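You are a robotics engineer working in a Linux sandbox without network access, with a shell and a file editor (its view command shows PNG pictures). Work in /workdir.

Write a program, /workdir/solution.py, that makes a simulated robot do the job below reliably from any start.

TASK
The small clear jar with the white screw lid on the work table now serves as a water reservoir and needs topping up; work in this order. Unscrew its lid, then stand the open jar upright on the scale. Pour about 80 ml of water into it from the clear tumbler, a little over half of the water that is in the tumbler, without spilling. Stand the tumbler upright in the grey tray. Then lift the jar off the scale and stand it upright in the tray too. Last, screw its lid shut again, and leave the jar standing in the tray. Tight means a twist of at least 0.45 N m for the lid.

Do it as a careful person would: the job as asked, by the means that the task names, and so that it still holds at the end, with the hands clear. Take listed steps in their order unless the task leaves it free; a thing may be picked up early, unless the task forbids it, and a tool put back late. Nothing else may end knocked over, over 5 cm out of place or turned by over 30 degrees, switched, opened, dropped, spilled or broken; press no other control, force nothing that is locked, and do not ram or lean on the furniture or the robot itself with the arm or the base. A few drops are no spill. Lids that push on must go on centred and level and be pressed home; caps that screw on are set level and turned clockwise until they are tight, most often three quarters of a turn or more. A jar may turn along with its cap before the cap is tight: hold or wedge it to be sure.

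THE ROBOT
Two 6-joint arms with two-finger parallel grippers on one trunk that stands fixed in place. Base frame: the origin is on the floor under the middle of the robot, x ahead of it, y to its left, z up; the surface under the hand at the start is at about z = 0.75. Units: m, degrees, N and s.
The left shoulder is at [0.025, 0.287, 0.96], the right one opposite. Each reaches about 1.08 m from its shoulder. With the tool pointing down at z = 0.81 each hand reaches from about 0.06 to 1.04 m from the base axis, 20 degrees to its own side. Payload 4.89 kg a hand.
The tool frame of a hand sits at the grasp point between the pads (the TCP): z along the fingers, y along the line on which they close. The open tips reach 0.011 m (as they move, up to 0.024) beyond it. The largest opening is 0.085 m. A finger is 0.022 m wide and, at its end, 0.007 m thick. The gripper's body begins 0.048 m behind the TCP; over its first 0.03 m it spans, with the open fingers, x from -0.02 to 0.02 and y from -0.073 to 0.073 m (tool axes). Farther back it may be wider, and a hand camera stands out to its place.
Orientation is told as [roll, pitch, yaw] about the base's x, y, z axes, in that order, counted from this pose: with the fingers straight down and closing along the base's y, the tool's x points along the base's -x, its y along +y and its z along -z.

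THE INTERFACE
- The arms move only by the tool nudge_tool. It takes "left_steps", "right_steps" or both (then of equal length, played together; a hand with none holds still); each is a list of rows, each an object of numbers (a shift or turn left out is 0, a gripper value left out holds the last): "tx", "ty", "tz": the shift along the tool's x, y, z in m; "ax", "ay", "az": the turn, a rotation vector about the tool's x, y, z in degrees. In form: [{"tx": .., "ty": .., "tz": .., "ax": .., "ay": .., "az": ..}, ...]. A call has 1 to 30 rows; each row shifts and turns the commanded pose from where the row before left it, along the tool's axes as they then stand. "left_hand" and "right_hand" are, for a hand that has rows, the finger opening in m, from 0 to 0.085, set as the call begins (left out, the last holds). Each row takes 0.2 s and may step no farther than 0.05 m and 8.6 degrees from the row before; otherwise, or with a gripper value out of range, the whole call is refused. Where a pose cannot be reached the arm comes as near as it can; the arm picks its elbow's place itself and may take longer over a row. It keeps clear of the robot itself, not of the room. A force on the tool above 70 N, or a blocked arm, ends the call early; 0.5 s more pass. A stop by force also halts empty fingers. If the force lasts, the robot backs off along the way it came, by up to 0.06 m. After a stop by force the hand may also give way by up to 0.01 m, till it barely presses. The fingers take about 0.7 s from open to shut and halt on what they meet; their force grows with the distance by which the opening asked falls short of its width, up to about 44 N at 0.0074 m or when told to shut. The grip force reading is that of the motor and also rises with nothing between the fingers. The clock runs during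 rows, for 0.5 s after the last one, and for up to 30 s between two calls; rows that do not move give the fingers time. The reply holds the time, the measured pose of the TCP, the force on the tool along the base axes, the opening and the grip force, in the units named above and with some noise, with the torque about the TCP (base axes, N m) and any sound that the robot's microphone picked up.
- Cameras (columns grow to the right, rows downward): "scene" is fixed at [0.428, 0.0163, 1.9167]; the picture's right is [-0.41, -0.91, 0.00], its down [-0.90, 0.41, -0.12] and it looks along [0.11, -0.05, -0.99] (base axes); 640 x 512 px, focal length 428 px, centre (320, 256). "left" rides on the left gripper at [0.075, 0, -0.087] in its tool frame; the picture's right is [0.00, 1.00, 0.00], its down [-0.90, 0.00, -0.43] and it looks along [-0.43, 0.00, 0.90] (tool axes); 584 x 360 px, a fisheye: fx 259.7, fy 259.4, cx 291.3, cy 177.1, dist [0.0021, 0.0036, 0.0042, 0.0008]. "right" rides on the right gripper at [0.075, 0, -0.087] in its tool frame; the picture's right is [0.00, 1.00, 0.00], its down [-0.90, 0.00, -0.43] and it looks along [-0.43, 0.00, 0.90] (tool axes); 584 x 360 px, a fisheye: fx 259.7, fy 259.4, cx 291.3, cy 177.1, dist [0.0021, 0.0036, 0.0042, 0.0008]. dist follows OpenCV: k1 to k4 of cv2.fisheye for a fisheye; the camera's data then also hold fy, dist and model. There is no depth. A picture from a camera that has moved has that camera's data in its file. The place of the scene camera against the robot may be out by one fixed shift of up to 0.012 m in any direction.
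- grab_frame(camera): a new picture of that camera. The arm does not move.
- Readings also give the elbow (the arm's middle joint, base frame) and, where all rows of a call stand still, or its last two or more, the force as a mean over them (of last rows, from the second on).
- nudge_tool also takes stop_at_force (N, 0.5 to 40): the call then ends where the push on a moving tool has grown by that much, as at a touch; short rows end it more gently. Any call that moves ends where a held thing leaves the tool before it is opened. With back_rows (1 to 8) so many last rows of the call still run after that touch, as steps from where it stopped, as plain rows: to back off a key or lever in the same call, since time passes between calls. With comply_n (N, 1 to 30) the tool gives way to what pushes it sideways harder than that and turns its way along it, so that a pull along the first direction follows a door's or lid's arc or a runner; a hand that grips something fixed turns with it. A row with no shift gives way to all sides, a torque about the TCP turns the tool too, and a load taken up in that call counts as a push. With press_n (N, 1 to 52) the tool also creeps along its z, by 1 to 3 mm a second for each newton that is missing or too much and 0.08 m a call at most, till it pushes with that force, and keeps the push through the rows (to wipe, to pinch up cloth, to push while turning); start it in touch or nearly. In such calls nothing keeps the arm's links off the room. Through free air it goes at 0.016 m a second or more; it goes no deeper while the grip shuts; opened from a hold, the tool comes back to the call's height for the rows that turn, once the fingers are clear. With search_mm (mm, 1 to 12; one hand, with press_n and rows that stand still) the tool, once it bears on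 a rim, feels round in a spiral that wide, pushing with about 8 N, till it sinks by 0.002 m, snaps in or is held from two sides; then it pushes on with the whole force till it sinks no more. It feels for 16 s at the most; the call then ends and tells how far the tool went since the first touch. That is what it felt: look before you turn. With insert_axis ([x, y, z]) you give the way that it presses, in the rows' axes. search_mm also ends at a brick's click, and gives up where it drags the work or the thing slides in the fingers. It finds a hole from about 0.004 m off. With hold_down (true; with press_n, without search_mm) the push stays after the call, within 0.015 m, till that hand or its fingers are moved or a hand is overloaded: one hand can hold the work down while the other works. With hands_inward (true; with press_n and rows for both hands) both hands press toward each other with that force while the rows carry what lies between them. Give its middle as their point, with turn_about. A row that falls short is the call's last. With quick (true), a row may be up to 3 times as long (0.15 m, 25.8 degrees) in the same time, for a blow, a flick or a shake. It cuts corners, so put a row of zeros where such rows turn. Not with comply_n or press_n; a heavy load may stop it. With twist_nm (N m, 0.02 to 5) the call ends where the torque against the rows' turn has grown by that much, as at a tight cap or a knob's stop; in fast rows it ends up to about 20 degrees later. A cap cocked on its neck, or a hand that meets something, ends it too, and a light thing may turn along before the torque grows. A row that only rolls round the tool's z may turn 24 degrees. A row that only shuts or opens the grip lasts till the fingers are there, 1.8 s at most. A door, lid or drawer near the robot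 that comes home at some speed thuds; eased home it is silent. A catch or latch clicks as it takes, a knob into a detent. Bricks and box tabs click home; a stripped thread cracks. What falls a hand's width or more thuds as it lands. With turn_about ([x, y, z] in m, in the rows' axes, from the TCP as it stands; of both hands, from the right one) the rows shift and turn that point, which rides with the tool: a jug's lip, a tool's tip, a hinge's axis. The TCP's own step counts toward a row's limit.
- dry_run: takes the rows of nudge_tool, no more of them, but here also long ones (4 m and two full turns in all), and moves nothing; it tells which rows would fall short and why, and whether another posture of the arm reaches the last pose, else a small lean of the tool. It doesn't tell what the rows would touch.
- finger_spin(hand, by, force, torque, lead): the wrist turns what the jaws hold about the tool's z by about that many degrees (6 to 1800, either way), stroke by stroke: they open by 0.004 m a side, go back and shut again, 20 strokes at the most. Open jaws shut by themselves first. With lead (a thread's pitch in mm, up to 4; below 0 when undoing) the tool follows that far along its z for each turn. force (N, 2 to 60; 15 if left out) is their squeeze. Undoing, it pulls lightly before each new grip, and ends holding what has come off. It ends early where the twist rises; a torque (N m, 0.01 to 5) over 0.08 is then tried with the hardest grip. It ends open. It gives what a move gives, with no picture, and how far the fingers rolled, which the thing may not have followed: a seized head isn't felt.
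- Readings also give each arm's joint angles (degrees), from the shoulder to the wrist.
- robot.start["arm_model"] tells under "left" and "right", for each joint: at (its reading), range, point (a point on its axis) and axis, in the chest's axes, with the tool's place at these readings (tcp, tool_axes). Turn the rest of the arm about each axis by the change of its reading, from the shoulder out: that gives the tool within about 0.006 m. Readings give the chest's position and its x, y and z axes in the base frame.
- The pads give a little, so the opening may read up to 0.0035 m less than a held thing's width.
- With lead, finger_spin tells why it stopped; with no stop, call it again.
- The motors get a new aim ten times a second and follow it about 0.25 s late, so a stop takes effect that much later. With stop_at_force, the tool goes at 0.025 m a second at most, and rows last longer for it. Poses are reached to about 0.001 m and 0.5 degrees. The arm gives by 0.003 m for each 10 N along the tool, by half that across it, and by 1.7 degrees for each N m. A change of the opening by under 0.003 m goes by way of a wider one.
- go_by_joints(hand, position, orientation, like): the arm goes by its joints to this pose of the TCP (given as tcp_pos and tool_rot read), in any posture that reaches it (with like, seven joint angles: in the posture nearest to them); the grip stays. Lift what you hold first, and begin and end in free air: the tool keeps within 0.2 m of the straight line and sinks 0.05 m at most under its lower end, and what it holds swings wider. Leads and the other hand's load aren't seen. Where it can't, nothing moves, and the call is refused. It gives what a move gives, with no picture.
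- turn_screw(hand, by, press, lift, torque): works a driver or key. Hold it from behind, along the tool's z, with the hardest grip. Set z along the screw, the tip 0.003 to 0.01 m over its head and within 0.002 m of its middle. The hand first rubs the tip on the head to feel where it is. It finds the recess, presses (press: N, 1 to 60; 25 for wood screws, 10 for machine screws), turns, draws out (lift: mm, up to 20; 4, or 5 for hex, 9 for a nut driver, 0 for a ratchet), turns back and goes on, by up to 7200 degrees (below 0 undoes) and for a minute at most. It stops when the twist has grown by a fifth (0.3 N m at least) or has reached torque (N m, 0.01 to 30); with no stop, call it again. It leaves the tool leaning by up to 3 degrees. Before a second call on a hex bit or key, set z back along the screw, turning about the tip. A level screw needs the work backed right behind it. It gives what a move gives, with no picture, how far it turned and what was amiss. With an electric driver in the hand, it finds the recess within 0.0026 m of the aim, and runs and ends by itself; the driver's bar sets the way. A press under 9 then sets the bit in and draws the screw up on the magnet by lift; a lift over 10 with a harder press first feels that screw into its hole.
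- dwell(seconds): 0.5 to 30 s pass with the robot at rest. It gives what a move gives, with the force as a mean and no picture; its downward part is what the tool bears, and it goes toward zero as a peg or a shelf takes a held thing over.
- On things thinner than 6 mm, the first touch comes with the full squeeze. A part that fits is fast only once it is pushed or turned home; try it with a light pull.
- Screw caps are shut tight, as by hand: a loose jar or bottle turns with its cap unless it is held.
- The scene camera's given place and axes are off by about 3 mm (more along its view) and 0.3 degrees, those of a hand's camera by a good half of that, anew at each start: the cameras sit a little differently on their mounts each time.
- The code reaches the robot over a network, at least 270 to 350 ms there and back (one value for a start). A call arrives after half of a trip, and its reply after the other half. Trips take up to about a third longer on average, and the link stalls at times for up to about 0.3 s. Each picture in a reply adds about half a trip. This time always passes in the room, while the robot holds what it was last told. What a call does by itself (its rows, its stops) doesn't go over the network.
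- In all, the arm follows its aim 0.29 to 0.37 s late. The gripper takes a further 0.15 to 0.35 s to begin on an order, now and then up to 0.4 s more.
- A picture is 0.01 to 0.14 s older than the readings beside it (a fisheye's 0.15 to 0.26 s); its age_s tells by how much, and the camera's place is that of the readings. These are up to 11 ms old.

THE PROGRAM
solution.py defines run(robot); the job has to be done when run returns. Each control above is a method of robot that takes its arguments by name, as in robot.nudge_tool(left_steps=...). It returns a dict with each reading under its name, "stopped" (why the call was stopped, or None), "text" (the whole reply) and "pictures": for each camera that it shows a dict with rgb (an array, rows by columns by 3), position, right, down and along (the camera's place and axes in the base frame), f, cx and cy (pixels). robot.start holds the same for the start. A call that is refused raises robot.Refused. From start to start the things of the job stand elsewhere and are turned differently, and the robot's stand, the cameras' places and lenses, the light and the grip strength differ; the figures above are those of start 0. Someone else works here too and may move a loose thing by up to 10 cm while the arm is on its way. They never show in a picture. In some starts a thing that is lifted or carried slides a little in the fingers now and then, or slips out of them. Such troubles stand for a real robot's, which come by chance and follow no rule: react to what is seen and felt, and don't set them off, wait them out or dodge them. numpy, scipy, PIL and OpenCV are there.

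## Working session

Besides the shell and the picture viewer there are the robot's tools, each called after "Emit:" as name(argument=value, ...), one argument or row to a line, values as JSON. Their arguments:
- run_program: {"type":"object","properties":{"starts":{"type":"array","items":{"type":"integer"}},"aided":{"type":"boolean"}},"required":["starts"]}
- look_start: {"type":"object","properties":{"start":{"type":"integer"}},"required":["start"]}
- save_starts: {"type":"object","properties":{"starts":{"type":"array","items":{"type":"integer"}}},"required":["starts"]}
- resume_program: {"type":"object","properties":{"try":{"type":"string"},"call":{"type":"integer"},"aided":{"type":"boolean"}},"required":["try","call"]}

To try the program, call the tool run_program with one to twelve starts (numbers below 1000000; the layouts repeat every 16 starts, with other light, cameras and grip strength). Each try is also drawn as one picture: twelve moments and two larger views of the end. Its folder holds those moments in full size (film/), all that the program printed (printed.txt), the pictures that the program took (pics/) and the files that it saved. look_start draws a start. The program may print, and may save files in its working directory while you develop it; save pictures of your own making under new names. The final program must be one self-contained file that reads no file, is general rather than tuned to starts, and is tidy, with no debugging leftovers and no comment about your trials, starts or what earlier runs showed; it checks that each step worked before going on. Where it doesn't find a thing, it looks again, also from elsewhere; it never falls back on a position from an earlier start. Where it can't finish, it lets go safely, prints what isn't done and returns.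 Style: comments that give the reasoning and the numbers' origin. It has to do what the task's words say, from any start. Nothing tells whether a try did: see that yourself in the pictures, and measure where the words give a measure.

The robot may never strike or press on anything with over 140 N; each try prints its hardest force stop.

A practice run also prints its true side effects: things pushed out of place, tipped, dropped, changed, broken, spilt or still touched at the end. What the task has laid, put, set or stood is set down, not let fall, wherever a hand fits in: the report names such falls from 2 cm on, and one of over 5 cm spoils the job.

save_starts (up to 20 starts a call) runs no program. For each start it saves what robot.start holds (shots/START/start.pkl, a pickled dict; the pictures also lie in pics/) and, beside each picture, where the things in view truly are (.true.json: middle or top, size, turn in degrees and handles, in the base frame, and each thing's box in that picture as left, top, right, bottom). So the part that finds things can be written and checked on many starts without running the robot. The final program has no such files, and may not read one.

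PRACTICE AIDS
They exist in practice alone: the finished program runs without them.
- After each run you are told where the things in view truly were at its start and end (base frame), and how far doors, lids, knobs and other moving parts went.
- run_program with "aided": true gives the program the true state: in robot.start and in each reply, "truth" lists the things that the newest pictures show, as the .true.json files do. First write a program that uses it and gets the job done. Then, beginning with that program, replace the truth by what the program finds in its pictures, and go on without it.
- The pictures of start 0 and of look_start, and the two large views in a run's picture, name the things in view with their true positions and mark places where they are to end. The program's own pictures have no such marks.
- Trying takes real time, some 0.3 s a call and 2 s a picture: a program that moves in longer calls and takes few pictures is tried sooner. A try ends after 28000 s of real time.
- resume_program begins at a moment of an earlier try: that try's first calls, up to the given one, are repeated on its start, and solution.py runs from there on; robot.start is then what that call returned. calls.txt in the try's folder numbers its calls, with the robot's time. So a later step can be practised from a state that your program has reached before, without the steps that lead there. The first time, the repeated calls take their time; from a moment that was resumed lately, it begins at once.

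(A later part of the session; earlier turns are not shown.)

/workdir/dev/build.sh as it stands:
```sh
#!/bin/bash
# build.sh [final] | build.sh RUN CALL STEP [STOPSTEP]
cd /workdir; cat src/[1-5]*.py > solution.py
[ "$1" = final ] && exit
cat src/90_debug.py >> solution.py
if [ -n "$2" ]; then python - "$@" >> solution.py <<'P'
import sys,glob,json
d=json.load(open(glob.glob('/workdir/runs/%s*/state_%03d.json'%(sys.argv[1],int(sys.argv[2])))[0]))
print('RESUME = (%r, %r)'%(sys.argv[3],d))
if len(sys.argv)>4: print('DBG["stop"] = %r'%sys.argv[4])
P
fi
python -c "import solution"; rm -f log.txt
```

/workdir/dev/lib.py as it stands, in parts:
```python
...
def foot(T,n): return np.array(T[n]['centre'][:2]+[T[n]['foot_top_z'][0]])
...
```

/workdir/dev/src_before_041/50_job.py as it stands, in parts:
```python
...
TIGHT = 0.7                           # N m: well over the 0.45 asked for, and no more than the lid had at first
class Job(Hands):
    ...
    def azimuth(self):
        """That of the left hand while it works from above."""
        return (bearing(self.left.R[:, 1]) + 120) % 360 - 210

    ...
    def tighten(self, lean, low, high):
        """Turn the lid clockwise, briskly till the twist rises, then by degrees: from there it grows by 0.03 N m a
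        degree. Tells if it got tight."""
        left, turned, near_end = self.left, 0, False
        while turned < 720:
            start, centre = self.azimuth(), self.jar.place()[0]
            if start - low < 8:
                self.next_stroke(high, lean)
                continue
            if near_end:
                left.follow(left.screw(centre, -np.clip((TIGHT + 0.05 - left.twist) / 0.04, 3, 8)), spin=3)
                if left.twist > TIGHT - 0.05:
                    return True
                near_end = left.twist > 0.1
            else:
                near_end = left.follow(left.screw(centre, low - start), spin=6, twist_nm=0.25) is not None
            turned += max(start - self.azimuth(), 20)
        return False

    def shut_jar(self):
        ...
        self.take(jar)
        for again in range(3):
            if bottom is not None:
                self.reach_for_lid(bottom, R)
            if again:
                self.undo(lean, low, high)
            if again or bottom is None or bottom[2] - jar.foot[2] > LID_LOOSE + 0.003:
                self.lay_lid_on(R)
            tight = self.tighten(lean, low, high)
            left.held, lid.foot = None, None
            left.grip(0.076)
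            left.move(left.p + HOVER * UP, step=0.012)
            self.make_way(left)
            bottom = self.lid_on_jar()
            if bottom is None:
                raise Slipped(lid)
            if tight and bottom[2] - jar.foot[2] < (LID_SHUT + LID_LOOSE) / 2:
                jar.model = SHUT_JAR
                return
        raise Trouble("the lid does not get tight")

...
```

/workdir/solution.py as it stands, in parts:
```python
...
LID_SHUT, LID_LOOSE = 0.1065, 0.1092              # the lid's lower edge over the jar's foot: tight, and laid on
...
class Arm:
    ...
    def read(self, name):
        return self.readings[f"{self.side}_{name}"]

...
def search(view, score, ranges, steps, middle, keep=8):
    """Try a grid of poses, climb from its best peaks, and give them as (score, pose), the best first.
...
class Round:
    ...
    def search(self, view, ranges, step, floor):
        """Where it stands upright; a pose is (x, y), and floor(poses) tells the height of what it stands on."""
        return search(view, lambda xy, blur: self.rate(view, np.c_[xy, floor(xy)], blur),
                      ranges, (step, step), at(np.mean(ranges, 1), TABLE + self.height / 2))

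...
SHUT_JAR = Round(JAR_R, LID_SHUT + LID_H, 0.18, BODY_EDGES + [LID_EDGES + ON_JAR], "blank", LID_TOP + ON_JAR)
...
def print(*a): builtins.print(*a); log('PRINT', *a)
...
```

```bash
cd /workdir; python - <<'E'
def sub(f,a,b):
    s=open(f).read(); assert s.count(a)==1,(f,a,s.count(a)); open(f,'w').write(s.replace(a,b))
f='src/50_job.py'
sub(f,'degree. Tells if it got tight."""','degree. Gives the twist at which it is tight, or None."""')
sub(f,'''                if left.twist > TIGHT - 0.05:
                    return True
''','''                if left.twist > TIGHT - 0.05:
                    return left.twist
''')
sub(f,'''            turned += max(start - self.azimuth(), 20)
        return False
''','''            turned += max(start - self.azimuth(), 20)
        return None
''')
sub(f,'tight = self.tighten(lean, low, high)','twist = self.tighten(lean, low, high)')
sub(f,'''            if tight and bottom[2] - jar.foot[2] < (LID_SHUT + LID_LOOSE) / 2:
                jar.model = SHUT_JAR
''','''            if twist and bottom[2] - jar.foot[2] < (LID_SHUT + LID_LOOSE) / 2:
                print(f"The lid is tight at {twist:.2f} N m.")
                jar.model = SHUT_JAR
''')
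E
bash dev/build.sh final; awk 'length>120' solution.py; python -m pyflakes solution.py 2>&1 | head; python - <<'E'
import ast,re
s=open('/workdir/solution.py').read(); t=ast.parse(s)
names=set()
for n in ast.walk(t):
    if isinstance(n,(ast.FunctionDef,ast.ClassDef)): names.add(n.name)
    if isinstance(n,ast.Name) and isinstance(n.ctx,ast.Store): names.add(n.id)
    if isinstance(n,ast.Attribute) and isinstance(n.ctx,ast.Store): names.add(n.attr)
    if isinstance(n,ast.alias): names.add(n.asname or n.name)
print('used once:',[n for n in names if len(re.findall(r'\b%s\b'%re.escape(n),s))<2])
print([l.strip() for l in s.splitlines() if re.search(r'\b(open\(|pickle|json|truth|trial|debug|TODO|start \d|runs?\b)',l)])
print(len(s.splitlines()))
E
sed -n '/    def check_seat/,/    def grips/p' solution.py; sed -n '/    def carry/,/    def make_way/p;/    def stand(/,/^# ---/p' solution.py
```

```text
python3.13: No module named pyflakes
used once: []
['SCALE_HALF, SCALE_TOP = np.array([0.109, 0.084]), TABLE + 0.018      # its x runs from the display to the pan', '# projected into the picture, and the pose wins at which the picture has edges that run the same way.', '"""For each model point, about -1 to 1: how well an edge in the picture runs along its tangent. A point in', '"""The steps. Each can be run again after a slip, and goes on from what is done by then."""', '"""Tip the tumbler and bring it back so that about grams run out. A trickle clings to the glass and a gush', 'a row, with the tilt 5.7 degrees ahead of what has run out. The least that goes over cleanly is 10 g."""', 'def run(self):', 'def run(robot):', 'Job(robot).run()']
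1542
    def check_seat(self, thing):
        """See how the thing sits in the fingers now, and tell if it could be seen."""
        arm, model = thing.arm, HELD_LID if thing is self.lid else thing.model
        foot, score = model.search_held(arm.look(), *thing.place(), arm.p, arm.R)
        if score < 0.7 * model.sure:
            return False
        thing.sit(foot, thing.place()[1])
        return True

    def stands(self, thing):
        """Whether a thing that is still in the fingers would stay standing without them."""
        foot = thing.place()[0]
        under = self.floor(np.array([foot + 0.02 * heading(a) for a in range(0, 360, 45)])[:, :2])
        return (np.abs(under - foot[2]) < 0.008).all()

    # ---- planning ----

    def tall(self, arm, without=None):
        """What an arm should stay well away from, as balls with a margin: the other arm and the round things."""
        other = self.left if arm is self.right else self.right
        return np.vstack([placed(other.present_shape(), np.zeros(3), margin=0.009)]
                         + [t.balls(*t.place(), 0.003 if t is self.lid else 0.008)
                            for t in self.loose(without) if t is not arm.held])

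    def low(self):
        """What it may pass closely over: the scale and the tray's rim."""
        if len(self.flats) < 2:
            return np.array([[0, 0, 0, 0.0]])
        top = grid(*[np.arange(0.01 - half, half - 0.009, 0.018) for half in SCALE_HALF], [SCALE_TOP - 0.011], [0.013])
        x, y = TRAY_HALF - 0.003
        corners = np.array([[x, y, 1], [x, -y, 1], [-x, -y, 1], [-x, y, 1]]) * [1, 1, TRAY_RIM - 0.003]
        rim = np.vstack([rod(corners[k - 1], corners[k], 0.005, 22) for k in range(4)])
        return np.vstack([placed(balls, at(self.flats[flat], 0), turn(UP, self.flats[flat][2]))
                          for flat, balls in ((SCALE, top), (TRAY, rim))])

    def courses(self, arm, p, R, heights):
        """The heights and sideways bulges to try for a way, the lowest and straightest first. A load goes round what
        is in its way rather than over it, so that it would not fall far, and round the scale's tare button, which
        it would press if it slipped within 0.055 of it."""
        if not arm.held:
            return sorted(product(heights, (0, 0.1, -0.1)), key=lambda course: course[0] + abs(course[1]))

        def over_button(bulge):
            path, button = arm.swing(arm.p, arm.R, p, R, bulge), self.on(SCALE, DISPLAY_X, BUTTON_Y, 0)
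            return any(norm((path(s)[0] - button)[:2]) < 0.055 for s in np.linspace(0, 1, 25))
        return product(heights, sorted((0, 0.05, -0.05, 0.1, -0.1, 0.15, -0.15, 0.2, -0.2), key=over_button))

    def way(self, arm, p, R, without=None):
        """The best clear way to a pose as three paths, up, across and down; or None."""
        obstacles, here, axes = np.vstack([self.tall(arm, without), self.low()]), arm.p, arm.R
        load = placed(arm.held.balls(*arm.held.place()), -here @ axes, axes.T) if arm.held else np.zeros((0, 4))

        def room(p, R):
            shape = arm.shape(p, R, arm.width, bend=3)
            return -1.0 if shape is None else gap(np.vstack([shape, placed(load, p, R)]), obstacles)

        def clear(path, least):
            return all(room(*path(s)) > least for s in np.linspace(0, 1, 1 + pieces(path, 0.015, 5))[1:])

        def lowest(p, R):
            """The TCP's height at which hand and load are over the clutter."""
            balls = placed(np.vstack([hand_balls(arm.width), load]), p, R)
            return p[2] + CARRY - (balls[:, 2] - balls[:, 3]).min()
        # Both ends may lie within a margin, as where a thing stands; the way must not go deeper into it.
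        at_start, at_end = (np.clip(room(*pose), -0.01, 0) - 0.001 for pose in ((here, axes), (p, R)))
        for z, bulge in self.courses(arm, p, R, np.arange(max(lowest(here, axes), lowest(p, R)), 1.3, 0.04)):
            a, b = at(here, max(z, here[2])), at(p, max(z, p[2]))
            up, across, down = straight(here, axes, a, axes), arm.swing(a, axes, b, R, bulge), straight(b, R, p, R)
            if clear(across, 0) and clear(up, at_start) and clear(down, at_end):
                return up, across, down
        return None

    def grips(self, thing, foot, slant, azimuths=None):
    def carry(self, thing, foot, R):
        """Bring the held thing to hang upright at foot. A vessel that slides in the fingers lands on the table while
        they still hold its top, and dragged on it would tip or push things away. So it goes low, slowly and by feel:
        the hand must bear over half of the empty jar's 1.8 N, and stops at a push of 0.5 N, since 1 N moves the tray.
        After a stop it goes on 6 mm higher than before."""
        arm = thing.arm
        if thing is self.lid:
            return self.travel(arm, *thing.carried_to(foot, R))
        for _ in range(8):
            up, across, down = self.clear_way(arm, *thing.carried_to(foot, R))
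            arm.follow(up, step=0.015)
            if arm.load() > 1 and not arm.follow(across, down, step=0.02, stop_at_force=0.5) and arm.load() > 1:
                return None
            if not self.check_seat(thing) and arm.load() < 1:
                thing.sit(self.footing(thing.place()[0]))
            if self.stands(thing):
                raise Slipped(thing)
            arm.move(arm.p + (max(CARRY - thing.place()[0][2], 0) + 0.006) * UP, step=0.015)
        raise Trouble(f"the {thing.name} keeps meeting something on its way")

    def make_way(self, arm):
    def stand(self, thing, where, R, on_arrival=None):
        """Carry the held thing to where(misses) and set it down there by feel; the fingers stay shut. on_arrival gets
        a picture taken over the place, and may correct it."""
        arm = thing.arm
        if R is None:
            raise Trouble(f"there is no room to set the {thing.name} down")
        for misses in range(4):
            self.carry(thing, at(where(misses), CARRY), R)
            if on_arrival:
                on_arrival(arm.look())
            foot = where(misses)
            arm.settle(*thing.carried_to(at(foot, CARRY), R), 0.002)
            touched = (arm.touch((foot[2] + 0.005 - thing.place()[0][2]) * UP, force=5, step=0.004)
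                       or arm.touch(-0.024 * UP))
            # Met too early or too late, it has either slid in the fingers or come down on an edge.
            if abs(thing.place()[0][2] - foot[2]) > 0.004:
                self.check_seat(thing)
            if touched and self.stands(thing):
                thing.foot = self.footing(thing.place()[0])
                return
        raise Slipped(thing)

    def release(self, thing, leave=True):
        arm = thing.arm
        thing.foot, arm.held = self.footing(thing.place()[0]), None
        arm.grip(OPEN)
        if leave:
            arm.move(arm.p + (0.08 * UP if thing is self.lid else thing.approach(arm.R)[1]), step=0.015)
        elif norm(thing.grip_point(thing.foot, arm.R) - arm.p) > 0.004:
            arm.move(thing.grip_point(thing.foot, arm.R), step=0.012)

    def put(self, thing, where, R, on_arrival=None, leave=True):
        """Stand it there, let go and see that it does stand there. Gives that picture."""
        self.stand(thing, where, R, on_arrival)
        self.release(thing, leave)
        view = thing.arm.look()
        if not self.sight(thing, view) or thing.foot[2] != where(0)[2]:
            raise Slipped(thing)
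        return view

    def lower_and_release(self, thing):
        """Whatever still hangs in the fingers is let down till it meets something, so that it does not fall."""
        arm = thing.arm
        if arm.held is thing:
            thing.foot, arm.held = thing.place()[0], None
            arm.grip(0.0)
            hand = placed(hand_balls(arm.width), arm.p, arm.R)
            depth = (hand[:, 2] - hand[:, 3]).min() - TABLE - 0.002
            if arm.width > 0.01 and depth > 0:
                arm.touch(-depth * UP, step=0.003)
            self.release(thing)


# ----------------------------------------------------------------------------------------------------------------
```

```bash
cd /workdir && ls && wc -l solution.py && python -c "import ast;ast.parse(open('solution.py').read());print('ok')" && md5sum solution.py && sed -n 1,260p solution.py
```

```text
dev
pics
runs
shots
solution.py
src
start0
1542 solution.py
ok
0ffb440315d48aaca794d4cb4fc0c967  solution.py
"""Top up the jar: unscrew it, pour 80 ml into it on the scale, stand tumbler and jar in the tray, screw it shut.

The right hand holds the jar from the side and reads the scale; the left hand works the lid from above and
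the tumbler from the side. Lengths are in m, angles in degrees, places in the base frame.
"""
from contextlib import suppress
from functools import partial
from itertools import product, takewhile

import cv2
import numpy as np
from scipy import ndimage
from scipy.spatial.distance import cdist
from scipy.spatial.transform import Rotation

# Sizes of the things, as measured on them.
TABLE = 0.75
JAR_R, JAR_H, NECK_R = 0.036, 0.118, 0.0275
LID_R, LID_H, PITCH = 0.0305, 0.015, 0.0035
LID_SHUT, LID_LOOSE = 0.1065, 0.1092              # the lid's lower edge over the jar's foot: tight, and laid on
TUMBLER_R, TUMBLER_H = 0.039, 0.092
SCALE_HALF, SCALE_TOP = np.array([0.109, 0.084]), TABLE + 0.018      # its x runs from the display to the pan
DISPLAY_HALF, DISPLAY_X, BUTTON_Y, PAN_X = (0.0125, 0.031), -0.086, -0.055, 0.018
TRAY_HALF = np.array([0.084, 0.129])              # to the outside of its rim; the floor is 0.007 less all round
TRAY_FLOOR, TRAY_RIM = TABLE + 0.004, TABLE + 0.030
CLUTTER = 0.03                                    # the tools and parts that lie about are no higher

UP = np.array([0.0, 0.0, 1.0])
OPEN = 0.085


class Trouble(Exception):
    """A step did not work and cannot be put right."""


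class Slipped(Exception):
    """A thing has left the fingers, or hangs in them too badly to go on. The argument is that thing."""


def at(xy, z):
    return np.array([xy[0], xy[1], z], float)


def heading(angle):
    """The level unit vector at this bearing."""
    return np.array([np.cos(np.radians(angle)), np.sin(np.radians(angle)), 0.0])


def bearing(v):
    return np.degrees(np.arctan2(v[1], v[0]))


def turn(axis, angle):
    return Rotation.from_rotvec(np.asarray(axis, float) * np.radians(angle)).as_matrix()


def turn_between(Ra, Rb):
    """The rotation vector (degrees, base axes) that takes Ra to Rb."""
    return np.degrees(Rotation.from_matrix(Rb @ Ra.T).as_rotvec())


def upright(axis):
    """The least turn that makes this axis point up."""
    return turn(np.cross(axis, UP), np.degrees(1 / np.sinc(np.arccos(min(axis[2], 1.0)) / np.pi)))


def norm(v):
    return float(np.linalg.norm(v))


# ----------------------------------------------------------------------------------------------------------------
# The arms
# ----------------------------------------------------------------------------------------------------------------

# Link lengths, joint ranges and the right arm's base, from robot.start["arm_model"]; the left arm is its mirror.
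UPPER, FORE, SIDE, WRIST, HAND = 0.425, 0.392, 0.134, 0.100, 0.242
SHOULDER = np.array([0.06, -0.42, 0.96])
RANGES = np.array([[-170, 170], [-95, 112], [2, 164], [-66, 273], [-170, 170], [-175, 175]], float)
TRUNK_FRONT, TRUNK_TOP = 0.18, 0.805              # the plate that bears the arms, as far as dry_run keeps off it
POINTING_DOWN = np.diag([-1.0, 1.0, -1.0])


def from_side(azimuth, dip):
    """Tool axes with the fingers pointing at this bearing, dip below level, the camera on top."""
    ahead, d = heading(azimuth), np.radians(dip)
    z = np.cos(d) * ahead - np.sin(d) * UP
    x = np.sin(d) * ahead + np.cos(d) * UP
    return np.stack([x, np.cross(z, x), z], 1)


def from_above(azimuth, lean=0.0):
    """Tool axes with the fingers pointing down, leaning toward this bearing, the camera behind them."""
    return from_side(azimuth, 90.0 - lean) * [-1, -1, 1]


def dip_of(R):
    return -np.degrees(np.arcsin(np.clip(R[2, 2], -1, 1)))


def tip_reach(width):
    """How far the fingertips stand beyond the TCP: they swing forward from 0.011 to 0.024 as they close."""
    return float(np.interp(width, [0.0, 0.04, 0.061, 0.072, 0.085], [0.024, 0.0225, 0.019, 0.016, 0.011]))


def rod(a, b, radius, count):
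    return np.c_[np.linspace(a, b, count), np.full(count, radius)]


def hand_balls(width):
    """The gripper as balls (x, y, z, radius) in the tool frame, measured from pictures of it."""
    half, tip = width / 2, tip_reach(width)
    balls = [[0.081, 0, -0.098, 0.020], [0.055, 0, -0.113, 0.011],       # the camera and its stalk
             [-0.039, 0, -0.098, 0.018], [-0.039, 0, -0.110, 0.018],     # the plug box opposite to it
             [0, 0, -0.115, 0.039], [0, 0, -0.150, 0.040]]
    for s in (1, -1):
        balls += [[0, s * half, tip - 0.010, 0.012], [0, s * half, tip - 0.028, 0.012], [0, s * 0.017, -0.072, 0.025]]
        balls += list(rod([0, s * (half + 0.015), tip - 0.052], [0, s * 0.054, -0.082], 0.017, 4))
    return np.array(balls)


def upright_balls(radius, height):
    """A vessel with its foot at the origin as rings of small balls, which follow its wall and flat ends closely."""
    ring = np.array([heading(a) for a in range(0, 360, 30)] + [np.zeros(3)]) * (radius - 0.007)
    return np.vstack([np.c_[ring + z * UP, np.full(len(ring), 0.008)]
                      for z in np.linspace(0.008, height - 0.008, 1 + int(height / 0.016))])


def placed(balls, p, R=np.eye(3), margin=0.0):
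    return np.c_[p + balls[:, :3] @ R.T, balls[:, 3] + margin]


def gap(a, b):
    """The least distance between two sets of balls."""
    return float((cdist(a[:, :3], b[:, :3]) - a[:, 3:] - b[:, 3]).min())


# A path is a function from 0..1 to a pose of the tool (p, R).

def straight(pa, Ra, pb, Rb):
    spin = turn_between(Ra, Rb)
    return lambda s: (pa + s * (pb - pa), turn(spin, s) @ Ra)


def pieces(path, step, spin):
    """Into how many equal pieces a path must be cut for none to shift by over step or turn by over spin."""
    poses = [path(s) for s in np.linspace(0, 1, 21)]
    return int(np.ceil(20 * max(max(norm(pb - pa) / step, norm(turn_between(Ra, Rb)) / spin)
                                for (pa, Ra), (pb, Rb) in zip(poses, poses[1:])) - 1e-3))


def rows_through(poses):
    return [dict(zip(("tx", "ty", "tz", "ax", "ay", "az"),
                     map(float, np.r_[Ra.T @ (pb - pa), Ra.T @ turn_between(Ra, Rb)])))
            for (pa, Ra), (pb, Rb) in zip(poses, poses[1:])]


class Arm:
    """One arm: its readings, its kinematics and its moves."""

    def __init__(self, robot, readings, side):
        self.robot, self.readings, self.side = robot, readings, side
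        self.mirror = np.array([1.0, 1.0 if side == "right" else -1.0, 1.0])
        self.mount = None                         # its camera's place in the tool frame
        self.held = None

    def read(self, name):
        return self.readings[f"{self.side}_{name}"]

    @property
    def p(self):
        return np.array(self.read("tcp_pos"))

    @property
    def R(self):
        return Rotation.from_euler("xyz", self.read("tool_rot"), degrees=True).as_matrix() @ POINTING_DOWN

    @property
    def width(self):
        return self.read("width")

    @property
    def twist(self):
        """The torque that resists a clockwise turn about the vertical."""
        return self.read("ft_torque")[2]

    @property
    def flipped(self):
        """With the wrist flipped the forearm lies above a level hand, as a grip from the side needs; not flipped,
        a hand that points down reaches 0.2 m farther."""
        return self.read("joint angles")[5] < 0

    def solve(self, p, R, flipped):
        """Joint angles and the links as balls for a pose of the tool, elbow up; None if it is out of reach."""
        x, z = R[:, 0] * self.mirror, R[:, 2] * self.mirror
        w3 = p * self.mirror - HAND * z
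        w = w3 - SHOULDER
        if np.hypot(w[0], w[1]) < SIDE + 0.01:
            return None
        q1 = bearing(w) - np.degrees(np.arcsin(SIDE / np.hypot(w[0], w[1])))
        out, across = heading(q1), heading(q1 + 90)
        sign = -1 if flipped else 1
        pitch = np.arctan2(-sign * (z @ out), -sign * z[2])
        link = np.cos(pitch) * out - np.sin(pitch) * UP
        a, b = (w - WRIST * link) @ out, (w - WRIST * link)[2]
        cos_elbow = (a * a + b * b - UPPER ** 2 - FORE ** 2) / (2 * UPPER * FORE)
        if abs(cos_elbow) > 1:
            return None
        q3 = np.arccos(cos_elbow)
        q2 = np.arctan2(a, b) - np.arctan2(FORE * np.sin(q3), UPPER + FORE * cos_elbow)
        q4 = (np.degrees(q2 + q3 - pitch) + 76.5) % 360 - 76.5      # wrapped midway between the joint's two ends
        q5 = sign * np.arccos(np.clip(z @ across, -1, 1))
        q6 = np.arctan2(x @ np.cross(link, z), -x @ link)
        joints = np.array([q1, np.degrees(q2), np.degrees(q3), q4, np.degrees(q5), np.degrees(q6)])
        elbow = SHOULDER + UPPER * (np.sin(q2) * out + np.cos(q2) * UP)
        w2 = w3 - WRIST * link
        w1 = w2 - SIDE * across
        links = np.vstack([rod(SHOULDER - 0.15 * UP, SHOULDER, 0.07, 3),
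                           rod(SHOULDER + SIDE * across, elbow + SIDE * across, 0.06, 6),
                           rod(elbow, w1, 0.048, 8), rod(w1 - 0.02 * across, w2, 0.043, 4),
                           rod(w2 - 0.02 * link, w3, 0.043, 3), rod(w3 - 0.02 * z, w3 + 0.06 * z, 0.043, 3)])
        links[:, :3] *= self.mirror
        return joints, links

    def shape(self, p, R, width=OPEN, bend=10.0):
        """The whole arm as balls, or None if the pose is not comfortably in reach: the elbow bent by at least
        bend, no joint near its end, the wrist well off its singular line, the hand clear of its own arm."""
        solved = self.solve(p, R, self.flipped)
        if solved is None:
            return None
        q, links = solved
        if (q < RANGES[:, 0] + 5).any() or (q > RANGES[:, 1] - 5).any() or q[2] < bend or not 22 < abs(q[4]) < 158:
            return None
        # The first 9 balls are the base and the upper arm, the next 8 the forearm, the last 6 the outer wrist.
        hand, (x, _, z, radius) = placed(hand_balls(width), p, R), links[-6:].T
        over_trunk = np.hypot(np.maximum(x - TRUNK_FRONT, 0), np.maximum(z - TRUNK_TOP, 0)) - radius
        if over_trunk.min() < 0.005 or x.min() < 0.07 or (links[3:, 2] - links[3:, 3]).min() < TABLE + CLUTTER:
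            return None
        # The straighter the wrist's first joint, the sooner its housing meets the upper arm as the elbow folds.
        if q[2] > 143.5 + max(q[3], 0) / 7 or gap(links[:9], links[-6:]) < 0.015 or gap(links[:17], hand) < 0.015:
            return None
        return np.vstack([links, hand])

    def present_shape(self):
        hand = placed(hand_balls(self.width), self.p, self.R)
        solved = self.solve(self.p, self.R, self.flipped)
        return hand if solved is None else np.vstack([solved[1], hand])

    def swing(self, pa, Ra, pb, Rb, bulge):
        """The path that takes the wrist round the arm's base, so that it never cuts through the part out of reach.
        bulge bends it sideways. A load changes its height from 0.09 to 0.17 off the higher end, which clears a jar
        there and keeps it low for the rest of the way."""
        spin, base = turn_between(Ra, Rb), SHOULDER * self.mirror
        start, end = (np.array([norm(w[:2]), bearing(w), w[2]])
                      for w in (pa - HAND * Ra[:, 2] - base, pb - HAND * Rb[:, 2] - base))
        aside = bulge * heading(bearing(pb - pa) + 90)
        slope = np.array([0.09, 0.17]) / max(norm(pb - pa), 0.17) if self.held else np.array([0, 1])
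        slope = slope if pa[2] > pb[2] else 1 - slope[::-1]

        def path(s):
            (r, angle, _), z = start + s * (end - start), np.interp(s, slope, (start[2], end[2]))
```

Emit:
run_program(
  starts=[94000,94001,94002,94003,94004,94005,94006,94007,94008,94009,94010,94011],
)

```text
start 94000: the program ran to its end; ended at 395 s after 134 calls; force stops 0; side effects: none; picture: runs/044_start94000/film.png
truly, at the start (base frame, m): silica gel jar middle [0.506, -0.427, 0.809], turned 172.0 degrees; kitchen scale pan top [0.728, 0.06, 0.768], turned -90.0 degrees; tumbler middle [0.385, 0.084, 0.796], turned 74.0 degrees; print tray top [0.937, 0.137, 0.753], turned -86.0 degrees; lid middle [0.506, -0.427, 0.864], turned 172.0 degrees; sanding block middle [0.66, -0.52, 0.765], turned 5.0 degrees; pliers middle [0.688, -0.408, 0.758], turned -20.0 degrees; marker pen middle [0.645, -0.66, 0.759], turned -78.0 degrees
truly, at the end (base frame, m): silica gel jar middle [0.909, 0.103, 0.813], turned -104.0 degrees; kitchen scale pan top [0.728, 0.06, 0.768], turned -90.0 degrees; tumbler middle [0.912, 0.21, 0.8], turned 84.0 degrees; print tray top [0.937, 0.137, 0.753], turned -86.0 degrees; sanding block middle [0.66, -0.52, 0.765], turned 5.0 degrees; pliers middle [0.688, -0.408, 0.758], turned -20.0 degrees; marker pen middle [0.645, -0.66, 0.759], turned -78.0 degrees; sponge middle [0.835, -0.535, 0.766]; scrap cup middle [0.79, -0.67, 0.783], turned -90.0 degrees; printed gear middle [0.64, -0.182, 0.759], turned -56.0 degrees; printed gear middle [0.688, -0.175, 0.759], turned -73.0 degrees; printed gear middle [0.66, -0.13, 0.759], turned -90.0 degrees; rubber stamp middle [0.65, -0.8, 0.789], turned -90.0 degrees
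truly, parts that move: kitchen scale tare button slides from 0 (shut) to 2 (open) mm: -0 at the start, -0 to -0 on the way, -0 at the end
Poured 78 ml of 80.
The lid is tight at 0.66 N m.
Done.

start 94001: the program ran to its end; ended at 484 s after 196 calls; force stops 0; side effects: none; picture: runs/044_start94001/film.png
truly, at the start (base frame, m): silica gel jar middle [0.401, -0.178, 0.809], turned -79.0 degrees; kitchen scale pan top [0.728, 0.11, 0.768], turned -90.0 degrees; tumbler middle [0.458, 0.12, 0.796], turned -22.0 degrees; print tray top [0.935, 0.23, 0.753], turned -90.0 degrees; lid middle [0.401, -0.178, 0.864], turned -79.0 degrees; printed gear middle [0.64, -0.132, 0.759], turned -56.0 degrees; printed gear middle [0.66, -0.08, 0.759], turned -90.0 degrees; printed gear middle [0.688, -0.125, 0.759], turned -73.0 degrees; kitchen scale tare button middle [0.624, 0.055, 0.769], slid to -0.0 (shut 0.0, open 0.002)
truly, at the end (base frame, m): silica gel jar middle [0.9, 0.194, 0.813], turned -12.0 degrees; kitchen scale pan top [0.728, 0.11, 0.768], turned -90.0 degrees; tumbler middle [0.913, 0.303, 0.8], turned -30.0 degrees; print tray top [0.935, 0.23, 0.753], turned -90.0 degrees; sanding block middle [0.66, -0.47, 0.765], turned 5.0 degrees; pliers middle [0.688, -0.357, 0.758], turned -20.0 degrees; marker pen middle [0.645, -0.61, 0.759], turned -78.0 degrees; sponge middle [0.835, -0.485, 0.766]; scrap cup middle [0.79, -0.62, 0.783], turned -90.0 degrees; support scrap middle [0.782, -0.634, 0.76], turned -50.0 degrees; printed gear middle [0.64, -0.132, 0.759], turned -56.0 degrees; printed gear middle [0.688, -0.125, 0.759], turned -73.0 degrees; hex key middle [0.7, 0.31, 0.752], turned -10.0 degrees
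truly, parts that move: kitchen scale tare button slides from 0 (shut) to 2 (open) mm: -0 at the start, -0 to -0 on the way, -0 at the end
The jar has slipped or shifted; taking it again.
The tumbler has slipped or shifted; taking it again.
Poured 80 ml of 80.
The lid is tight at 0.69 N m.
Done.

start 94002: the program ran to its end; ended at 412 s after 148 calls; force stops 0; side effects: none; picture: runs/044_start94002/film.png
truly, at the start (base frame, m): silica gel jar middle [0.366, -0.283, 0.809], turned -3.0 degrees; kitchen scale pan top [0.728, 0.01, 0.768], turned -90.0 degrees; tumbler middle [0.468, 0.052, 0.796], turned 129.0 degrees; print tray top [0.935, 0.13, 0.753], turned -90.0 degrees; lid middle [0.366, -0.283, 0.864], turned -3.0 degrees; printed gear middle [0.64, -0.232, 0.759], turned -56.0 degrees; printed gear middle [0.66, -0.18, 0.759], turned -90.0 degrees; printed gear middle [0.688, -0.225, 0.759], turned -73.0 degrees; pliers middle [0.688, -0.458, 0.758], turned -20.0 degrees
truly, at the end (base frame, m): silica gel jar middle [0.906, 0.096, 0.813], turned 91.0 degrees; kitchen scale pan top [0.728, 0.01, 0.768], turned -90.0 degrees; tumbler middle [0.921, 0.201, 0.8], turned 132.0 degrees; print tray top [0.935, 0.13, 0.753], turned -90.0 degrees; pliers middle [0.688, -0.458, 0.758], turned -20.0 degrees; sanding block middle [0.66, -0.57, 0.765], turned 5.0 degrees; printed gear middle [0.64, -0.232, 0.759], turned -56.0 degrees; printed gear middle [0.688, -0.225, 0.759], turned -73.0 degrees; sponge middle [0.835, -0.585, 0.766]; marker pen middle [0.645, -0.71, 0.759], turned -78.0 degrees; printed gear middle [0.66, -0.18, 0.759], turned -90.0 degrees; scrap cup middle [0.79, -0.72, 0.783], turned -90.0 degrees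; support scrap middle [0.782, -0.734, 0.76], turned -50.0 degrees; printed block middle [0.835, -0.19, 0.761], turned -86.0 degrees
truly, parts that move: kitchen scale tare button slides from 0 (shut) to 2 (open) mm: -0 at the start, -0 to -0 on the way, -0 at the end
Poured 81 ml of 80.
The lid is tight at 0.74 N m.
Done.

start 94003: the program ran to its end; ended at 411 s after 149 calls; force stops 0; side effects: none; picture: runs/044_start94003/film.png
truly, at the start (base frame, m): silica gel jar middle [0.434, -0.3, 0.809], turned -170.0 degrees; kitchen scale pan top [0.728, 0.06, 0.768], turned -90.0 degrees; tumbler middle [0.48, 0.128, 0.796], turned -138.0 degrees; print tray top [0.933, 0.224, 0.753], turned -95.0 degrees; lid middle [0.434, -0.3, 0.864], turned -170.0 degrees; pliers middle [0.688, -0.408, 0.758], turned -20.0 degrees; printed gear middle [0.64, -0.182, 0.759], turned -56.0 degrees; sanding block middle [0.66, -0.52, 0.765], turned 5.0 degrees; printed gear middle [0.688, -0.175, 0.759], turned -73.0 degrees; printed gear middle [0.66, -0.13, 0.759], turned -90.0 degrees; kitchen scale tare button middle [0.624, 0.005, 0.769], slid to -0.0 (shut 0.0, open 0.002); sponge middle [0.835, -0.535, 0.766]; printed block middle [0.835, -0.14, 0.761], turned -86.0 degrees; kitchen scale middle [0.71, 0.06, 0.759], turned -90.0 degrees
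truly, at the end (base frame, m): silica gel jar middle [0.902, 0.192, 0.813], turned -80.0 degrees; kitchen scale pan top [0.728, 0.06, 0.768], turned -90.0 degrees; tumbler middle [0.921, 0.297, 0.8], turned -142.0 degrees; sanding block middle [0.66, -0.52, 0.765], turned 5.0 degrees; pliers middle [0.688, -0.408, 0.758], turned -20.0 degrees; marker pen middle [0.645, -0.66, 0.759], turned -78.0 degrees; sponge middle [0.835, -0.535, 0.766]; scrap cup middle [0.79, -0.67, 0.783], turned -90.0 degrees; printed gear middle [0.64, -0.182, 0.759], turned -56.0 degrees; support scrap middle [0.782, -0.684, 0.76], turned -50.0 degrees; printed gear middle [0.688, -0.175, 0.759], turned -73.0 degrees; support scrap middle [0.807, -0.67, 0.76], turned -10.0 degrees; printed gear middle [0.66, -0.13, 0.759], turned -90.0 degrees; rubber stamp middle [0.65, -0.8, 0.789], turned -90.0 degrees
truly, parts that move: kitchen scale tare button slides from 0 (shut) to 2 (open) mm: -0 at the start, -0 to -0 on the way, -0 at the end
Poured 80 ml of 80.
The lid is tight at 0.76 N m.
Done.

start 94004: the program ran to its end; ended at 392 s after 145 calls; force stops 0; side effects: none; picture: runs/044_start94004/film.png
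truly, at the start (base frame, m): silica gel jar middle [0.54, -0.245, 0.809], turned -50.0 degrees; kitchen scale pan top [0.728, 0.01, 0.768], turned -90.0 degrees; tumbler middle [0.453, -0.025, 0.796], turned 68.0 degrees; print tray top [0.957, 0.087, 0.753], turned -84.0 degrees; lid middle [0.54, -0.245, 0.864], turned -50.0 degrees; pliers middle [0.688, -0.458, 0.758], turned -20.0 degrees; printed gear middle [0.64, -0.232, 0.759], turned -56.0 degrees; printed gear middle [0.688, -0.225, 0.759], turned -73.0 degrees; sanding block middle [0.66, -0.57, 0.765], turned 5.0 degrees; printed gear middle [0.66, -0.18, 0.759], turned -90.0 degrees
truly, at the end (base frame, m): silica gel jar middle [0.939, 0.049, 0.813], turned 29.0 degrees; kitchen scale pan top [0.728, 0.01, 0.768], turned -90.0 degrees; tumbler middle [0.932, 0.157, 0.8], turned 83.0 degrees; print tray top [0.957, 0.087, 0.753], turned -84.0 degrees; pliers middle [0.688, -0.458, 0.758], turned -20.0 degrees; sanding block middle [0.66, -0.57, 0.765], turned 5.0 degrees; printed gear middle [0.64, -0.232, 0.759], turned -56.0 degrees; printed gear middle [0.688, -0.225, 0.759], turned -73.0 degrees; sponge middle [0.835, -0.585, 0.766]; marker pen middle [0.645, -0.71, 0.759], turned -78.0 degrees; printed gear middle [0.66, -0.18, 0.759], turned -90.0 degrees; scrap cup middle [0.79, -0.72, 0.783], turned -90.0 degrees; printed block middle [0.835, -0.19, 0.761], turned -86.0 degrees
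truly, parts that move: kitchen scale tare button slides from 0 (shut) to 2 (open) mm: -0 at the start, -0 to -0 on the way, -0 at the end
Poured 79 ml of 80.
The lid is tight at 0.75 N m.
Done.

start 94005: the program ran to its end; ended at 408 s after 144 calls; force stops 0; side effects: none; picture: runs/044_start94005/film.png
truly, at the start (base frame, m): silica gel jar middle [0.397, -0.016, 0.809], turned 168.0 degrees; kitchen scale pan top [0.728, 0.06, 0.768], turned -90.0 degrees; tumbler middle [0.533, 0.029, 0.796], turned 180.0 degrees; print tray top [0.935, 0.18, 0.753], turned -90.0 degrees; lid middle [0.397, -0.016, 0.864], turned 168.0 degrees; printed gear middle [0.64, -0.182, 0.759], turned -56.0 degrees; printed gear middle [0.66, -0.13, 0.759], turned -90.0 degrees; kitchen scale tare button middle [0.624, 0.005, 0.769], slid to -0.0 (shut 0.0, open 0.002); printed gear middle [0.688, -0.175, 0.759], turned -73.0 degrees; kitchen scale middle [0.71, 0.06, 0.759], turned -90.0 degrees
truly, at the end (base frame, m): silica gel jar middle [0.905, 0.147, 0.813], turned -144.0 degrees; kitchen scale pan top [0.728, 0.06, 0.768], turned -90.0 degrees; tumbler middle [0.919, 0.252, 0.8], turned -166.0 degrees; sanding block middle [0.66, -0.52, 0.765], turned 5.0 degrees; pliers middle [0.688, -0.408, 0.758], turned -20.0 degrees; marker pen middle [0.645, -0.66, 0.759], turned -78.0 degrees; sponge middle [0.835, -0.535, 0.766]; scrap cup middle [0.79, -0.67, 0.783], turned -90.0 degrees; printed gear middle [0.64, -0.182, 0.759], turned -56.0 degrees; printed gear middle [0.688, -0.175, 0.759], turned -73.0 degrees; printed gear middle [0.66, -0.13, 0.759], turned -90.0 degrees
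truly, parts that move: kitchen scale tare button slides from 0 (shut) to 2 (open) mm: -0 at the start, -0 to -0 on the way, -0 at the end
Poured 80 ml of 80.
The lid is tight at 0.69 N m.
Done.

start 94006: the program ran to its end; ended at 417 s after 139 calls; force stops 0; side effects: none; picture: runs/044_start94006/film.png
truly, at the start (base frame, m): silica gel jar middle [0.644, -0.302, 0.809], turned 169.0 degrees; kitchen scale pan top [0.728, 0.06, 0.768], turned -90.0 degrees; tumbler middle [0.443, 0.022, 0.796], turned -69.0 degrees; print tray top [0.935, 0.18, 0.753], turned -90.0 degrees; lid middle [0.644, -0.302, 0.864], turned 169.0 degrees
truly, at the end (base frame, m): silica gel jar middle [0.906, 0.144, 0.813], turned -125.0 degrees; kitchen scale pan top [0.728, 0.06, 0.768], turned -90.0 degrees; tumbler middle [0.919, 0.251, 0.8], turned -60.0 degrees; sanding block middle [0.66, -0.52, 0.765], turned 5.0 degrees; pliers middle [0.688, -0.408, 0.758], turned -20.0 degrees; marker pen middle [0.645, -0.66, 0.759], turned -78.0 degrees; sponge middle [0.835, -0.535, 0.766]; scrap cup middle [0.79, -0.67, 0.783], turned -90.0 degrees; printed gear middle [0.64, -0.182, 0.759], turned -56.0 degrees; support scrap middle [0.782, -0.684, 0.76], turned -50.0 degrees; printed gear middle [0.688, -0.175, 0.759], turned -73.0 degrees; support scrap middle [0.807, -0.67, 0.76], turned -10.0 degrees; printed gear middle [0.66, -0.13, 0.759], turned -90.0 degrees; rubber stamp middle [0.65, -0.8, 0.789], turned -90.0 degrees
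truly, parts that move: kitchen scale tare button slides from 0 (shut) to 2 (open) mm: -0 at the start, -0 to -0 on the way, -0 at the end
Poured 79 ml of 80.
The lid is tight at 0.66 N m.
Done.

start 94007: the program ran to its end; ended at 538 s after 195 calls; force stops 0; side effects: none; picture: runs/044_start94007/film.png
truly, at the start (base frame, m): silica gel jar middle [0.535, -0.259, 0.809], turned -16.0 degrees; kitchen scale pan top [0.728, 0.11, 0.768], turned -90.0 degrees; tumbler middle [0.361, 0.129, 0.796], turned 139.0 degrees; print tray top [0.935, 0.23, 0.753], turned -90.0 degrees; lid middle [0.535, -0.259, 0.864], turned -16.0 degrees; printed gear middle [0.64, -0.132, 0.759], turned -56.0 degrees; printed gear middle [0.688, -0.125, 0.759], turned -73.0 degrees; printed gear middle [0.66, -0.08, 0.759], turned -90.0 degrees; pliers middle [0.688, -0.358, 0.758], turned -20.0 degrees; kitchen scale tare button middle [0.624, 0.055, 0.769], slid to -0.0 (shut 0.0, open 0.002); printed block middle [0.835, -0.09, 0.761], turned -86.0 degrees; sanding block middle [0.66, -0.47, 0.765], turned 5.0 degrees
truly, at the end (base frame, m): silica gel jar middle [0.91, 0.194, 0.813], turned 46.0 degrees; kitchen scale pan top [0.728, 0.11, 0.768], turned -90.0 degrees; tumbler middle [0.922, 0.303, 0.8], turned 128.0 degrees; sanding block middle [0.66, -0.47, 0.765], turned 5.0 degrees; pliers middle [0.688, -0.358, 0.758], turned -20.0 degrees; marker pen middle [0.645, -0.61, 0.759], turned -78.0 degrees; sponge middle [0.835, -0.485, 0.766]; scrap cup middle [0.79, -0.62, 0.783], turned -90.0 degrees; support scrap middle [0.782, -0.634, 0.76], turned -50.0 degrees; support scrap middle [0.807, -0.62, 0.76], turned -10.0 degrees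; rubber stamp middle [0.65, -0.75, 0.789], turned -90.0 degrees; printed gear middle [0.64, -0.132, 0.759], turned -56.0 degrees; printed gear middle [0.688, -0.125, 0.759], turned -73.0 degrees; hex key middle [0.7, 0.31, 0.752], turned -10.0 degrees
truly, parts that move: kitchen scale tare button slides from 0 (shut) to 2 (open) mm: -0 at the start, -0 to -0 on the way, -0 at the end
Poured 79 ml of 80.
The lid has slipped or shifted; taking it again.
The lid is tight at 0.68 N m.
Done.

start 94008: the program ran to its end; ended at 381 s after 142 calls; force stops 0; side effects: none; picture: runs/044_start94008/film.png
truly, at the start (base frame, m): silica gel jar middle [0.488, -0.085, 0.809], turned 107.0 degrees; kitchen scale pan top [0.728, 0.11, 0.768], turned -90.0 degrees; tumbler middle [0.522, 0.282, 0.796], turned -101.0 degrees; print tray top [0.953, 0.183, 0.753], turned 79.0 degrees; lid middle [0.488, -0.085, 0.864], turned 107.0 degrees; hex key middle [0.7, 0.31, 0.752], turned -10.0 degrees; kitchen scale tare button middle [0.624, 0.055, 0.769], slid to -0.0 (shut 0.0, open 0.002); kitchen scale middle [0.71, 0.11, 0.759], turned -90.0 degrees
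truly, at the end (base frame, m): silica gel jar middle [0.919, 0.154, 0.813], turned 104.0 degrees; kitchen scale pan top [0.728, 0.11, 0.768], turned -90.0 degrees; tumbler middle [0.95, 0.256, 0.8], turned -125.0 degrees; sanding block middle [0.66, -0.47, 0.765], turned 5.0 degrees; pliers middle [0.688, -0.358, 0.758], turned -20.0 degrees; marker pen middle [0.645, -0.61, 0.759], turned -78.0 degrees; sponge middle [0.835, -0.485, 0.766]; scrap cup middle [0.79, -0.62, 0.783], turned -90.0 degrees; support scrap middle [0.807, -0.62, 0.76], turned -10.0 degrees; printed gear middle [0.64, -0.132, 0.759], turned -56.0 degrees; printed gear middle [0.688, -0.125, 0.759], turned -73.0 degrees; hex key middle [0.7, 0.31, 0.752], turned -10.0 degrees
truly, parts that move: kitchen scale tare button slides from 0 (shut) to 2 (open) mm: -0 at the start, -0 to -0 on the way, -0 at the end
Poured 80 ml of 80.
The lid is tight at 0.69 N m.
Done.

start 94009: the program ran to its end; ended at 420 s after 154 calls; force stops 0; side effects: none; picture: runs/044_start94009/film.png
truly, at the start (base frame, m): silica gel jar middle [0.462, 0.042, 0.809], turned -120.0 degrees; kitchen scale pan top [0.678, 0.06, 0.768], turned -90.0 degrees; tumbler middle [0.357, 0.163, 0.796], turned 156.0 degrees; print tray top [0.904, 0.127, 0.753], turned -89.0 degrees; lid middle [0.462, 0.042, 0.864], turned -120.0 degrees; printed gear middle [0.59, -0.182, 0.759], turned -56.0 degrees; printed gear middle [0.61, -0.13, 0.759], turned -90.0 degrees; printed gear middle [0.638, -0.175, 0.759], turned -73.0 degrees; kitchen scale tare button middle [0.574, 0.005, 0.769], slid to -0.0 (shut 0.0, open 0.002); kitchen scale middle [0.66, 0.06, 0.759], turned -90.0 degrees
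truly, at the end (base frame, m): silica gel jar middle [0.884, 0.091, 0.813], turned -120.0 degrees; kitchen scale pan top [0.678, 0.06, 0.768], turned -90.0 degrees; tumbler middle [0.886, 0.199, 0.8], turned 147.0 degrees; sanding block middle [0.61, -0.52, 0.765], turned 5.0 degrees; pliers middle [0.638, -0.407, 0.758], turned -20.0 degrees; sponge middle [0.785, -0.535, 0.766]; marker pen middle [0.595, -0.66, 0.759], turned -78.0 degrees; scrap cup middle [0.74, -0.67, 0.783], turned -90.0 degrees; printed gear middle [0.59, -0.182, 0.759], turned -56.0 degrees; printed gear middle [0.638, -0.175, 0.759], turned -73.0 degrees; printed gear middle [0.61, -0.13, 0.759], turned -90.0 degrees
truly, parts that move: kitchen scale tare button slides from 0 (shut) to 2 (open) mm: -0 at the start, -0 to -0 on the way, -0 at the end
Poured 82 ml of 80.
The lid is tight at 0.67 N m.
Done.

start 94010: the program ran to its end; ended at 402 s after 146 calls; force stops 0; side effects: none; picture: runs/044_start94010/film.png
truly, at the start (base frame, m): silica gel jar middle [0.593, -0.053, 0.809], turned 173.0 degrees; kitchen scale pan top [0.778, 0.01, 0.768], turned -90.0 degrees; tumbler middle [0.411, 0.053, 0.796], turned -67.0 degrees; print tray top [0.985, 0.13, 0.753], turned -90.0 degrees; lid middle [0.593, -0.053, 0.864], turned 173.0 degrees
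truly, at the end (base frame, m): silica gel jar middle [0.955, 0.096, 0.813], turned -150.0 degrees; kitchen scale pan top [0.778, 0.01, 0.768], turned -90.0 degrees; tumbler middle [0.959, 0.205, 0.8], turned -57.0 degrees; print tray top [0.985, 0.13, 0.753], turned -90.0 degrees; pliers middle [0.738, -0.458, 0.758], turned -20.0 degrees; sanding block middle [0.71, -0.57, 0.765], turned 5.0 degrees; printed gear middle [0.69, -0.232, 0.759], turned -56.0 degrees; printed gear middle [0.738, -0.225, 0.759], turned -73.0 degrees; marker pen middle [0.695, -0.71, 0.759], turned -78.0 degrees; printed gear middle [0.71, -0.18, 0.759], turned -90.0 degrees; sponge middle [0.885, -0.585, 0.766]; scrap cup middle [0.84, -0.72, 0.783], turned -90.0 degrees
truly, parts that move: kitchen scale tare button slides from 0 (shut) to 2 (open) mm: -0 at the start, -0 to -0 on the way, -0 at the end
Poured 85 ml of 80.
The lid has slipped or shifted; taking it again.
The lid is tight at 0.68 N m.
Done.

start 94011: the program ran to its end; ended at 414 s after 150 calls; force stops 0; side effects: none; picture: runs/044_start94011/film.png
truly, at the start (base frame, m): silica gel jar middle [0.414, -0.327, 0.809], turned -18.0 degrees; kitchen scale pan top [0.728, 0.06, 0.768], turned -90.0 degrees; tumbler middle [0.59, 0.264, 0.796], turned -173.0 degrees; print tray top [0.94, 0.192, 0.753], turned -91.0 degrees; lid middle [0.414, -0.327, 0.864], turned -18.0 degrees
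truly, at the end (base frame, m): silica gel jar middle [0.893, 0.147, 0.813], turned 70.0 degrees; kitchen scale pan top [0.728, 0.06, 0.768], turned -90.0 degrees; tumbler middle [0.925, 0.266, 0.8], turned -134.0 degrees; print tray top [0.94, 0.192, 0.753], turned -91.0 degrees; sanding block middle [0.66, -0.52, 0.765], turned 5.0 degrees; pliers middle [0.688, -0.408, 0.758], turned -20.0 degrees; marker pen middle [0.645, -0.66, 0.759], turned -78.0 degrees; sponge middle [0.835, -0.535, 0.766]; scrap cup middle [0.79, -0.67, 0.783], turned -90.0 degrees; printed gear middle [0.64, -0.182, 0.759], turned -56.0 degrees; printed gear middle [0.688, -0.175, 0.759], turned -73.0 degrees; printed gear middle [0.66, -0.13, 0.759], turned -90.0 degrees; rubber stamp middle [0.65, -0.8, 0.789], turned -90.0 degrees
truly, parts that move: kitchen scale tare button slides from 0 (shut) to 2 (open) mm: -0 at the start, -0 to -0 on the way, -0 at the end
Poured 81 ml of 80.
The lid is tight at 0.71 N m.
Done.
```

```bash
cd /workdir && cat dev/ends.py && python dev/ends.py 044 && ls runs/044_start94001 runs/044_start94001/film
```

```text
import sys,glob,cv2,numpy as np
ims=[]
for f in sorted(glob.glob('/workdir/runs/%s_*/film.png'%sys.argv[1])):
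    d=f[:-8]; p=sorted(glob.glob(d+'pics/*_right.png'))[-1]; s=sorted(glob.glob(d+'film/*.png'))[-1]
    a=cv2.imread(p)[0:300,140:440]; b=cv2.imread(s); b=cv2.resize(b[40:320,130:410],(300,300),interpolation=cv2.INTER_CUBIC)
    im=np.hstack([a,b]); cv2.putText(im,d.split('start')[-1][:-1],(5,20),0,0.6,(0,255,255),2); ims.append(im)
ims+=[0*ims[0]]*(-len(ims)%3)
cv2.imwrite('/workdir/dev/a.png',np.vstack([np.hstack(ims[i:i+3]) for i in range(0,len(ims),3)]))
runs/044_start94001:
calls.txt
film
film.png
pics
printed.txt
solution.py

runs/044_start94001/film:
00_0s.png
01_34s.png
02_55s.png
03_88s.png
04_122s.png
05_151s.png
06_197s.png
07_243s.png
08_292s.png
09_356s.png
10_415s.png
11_484s.png
```

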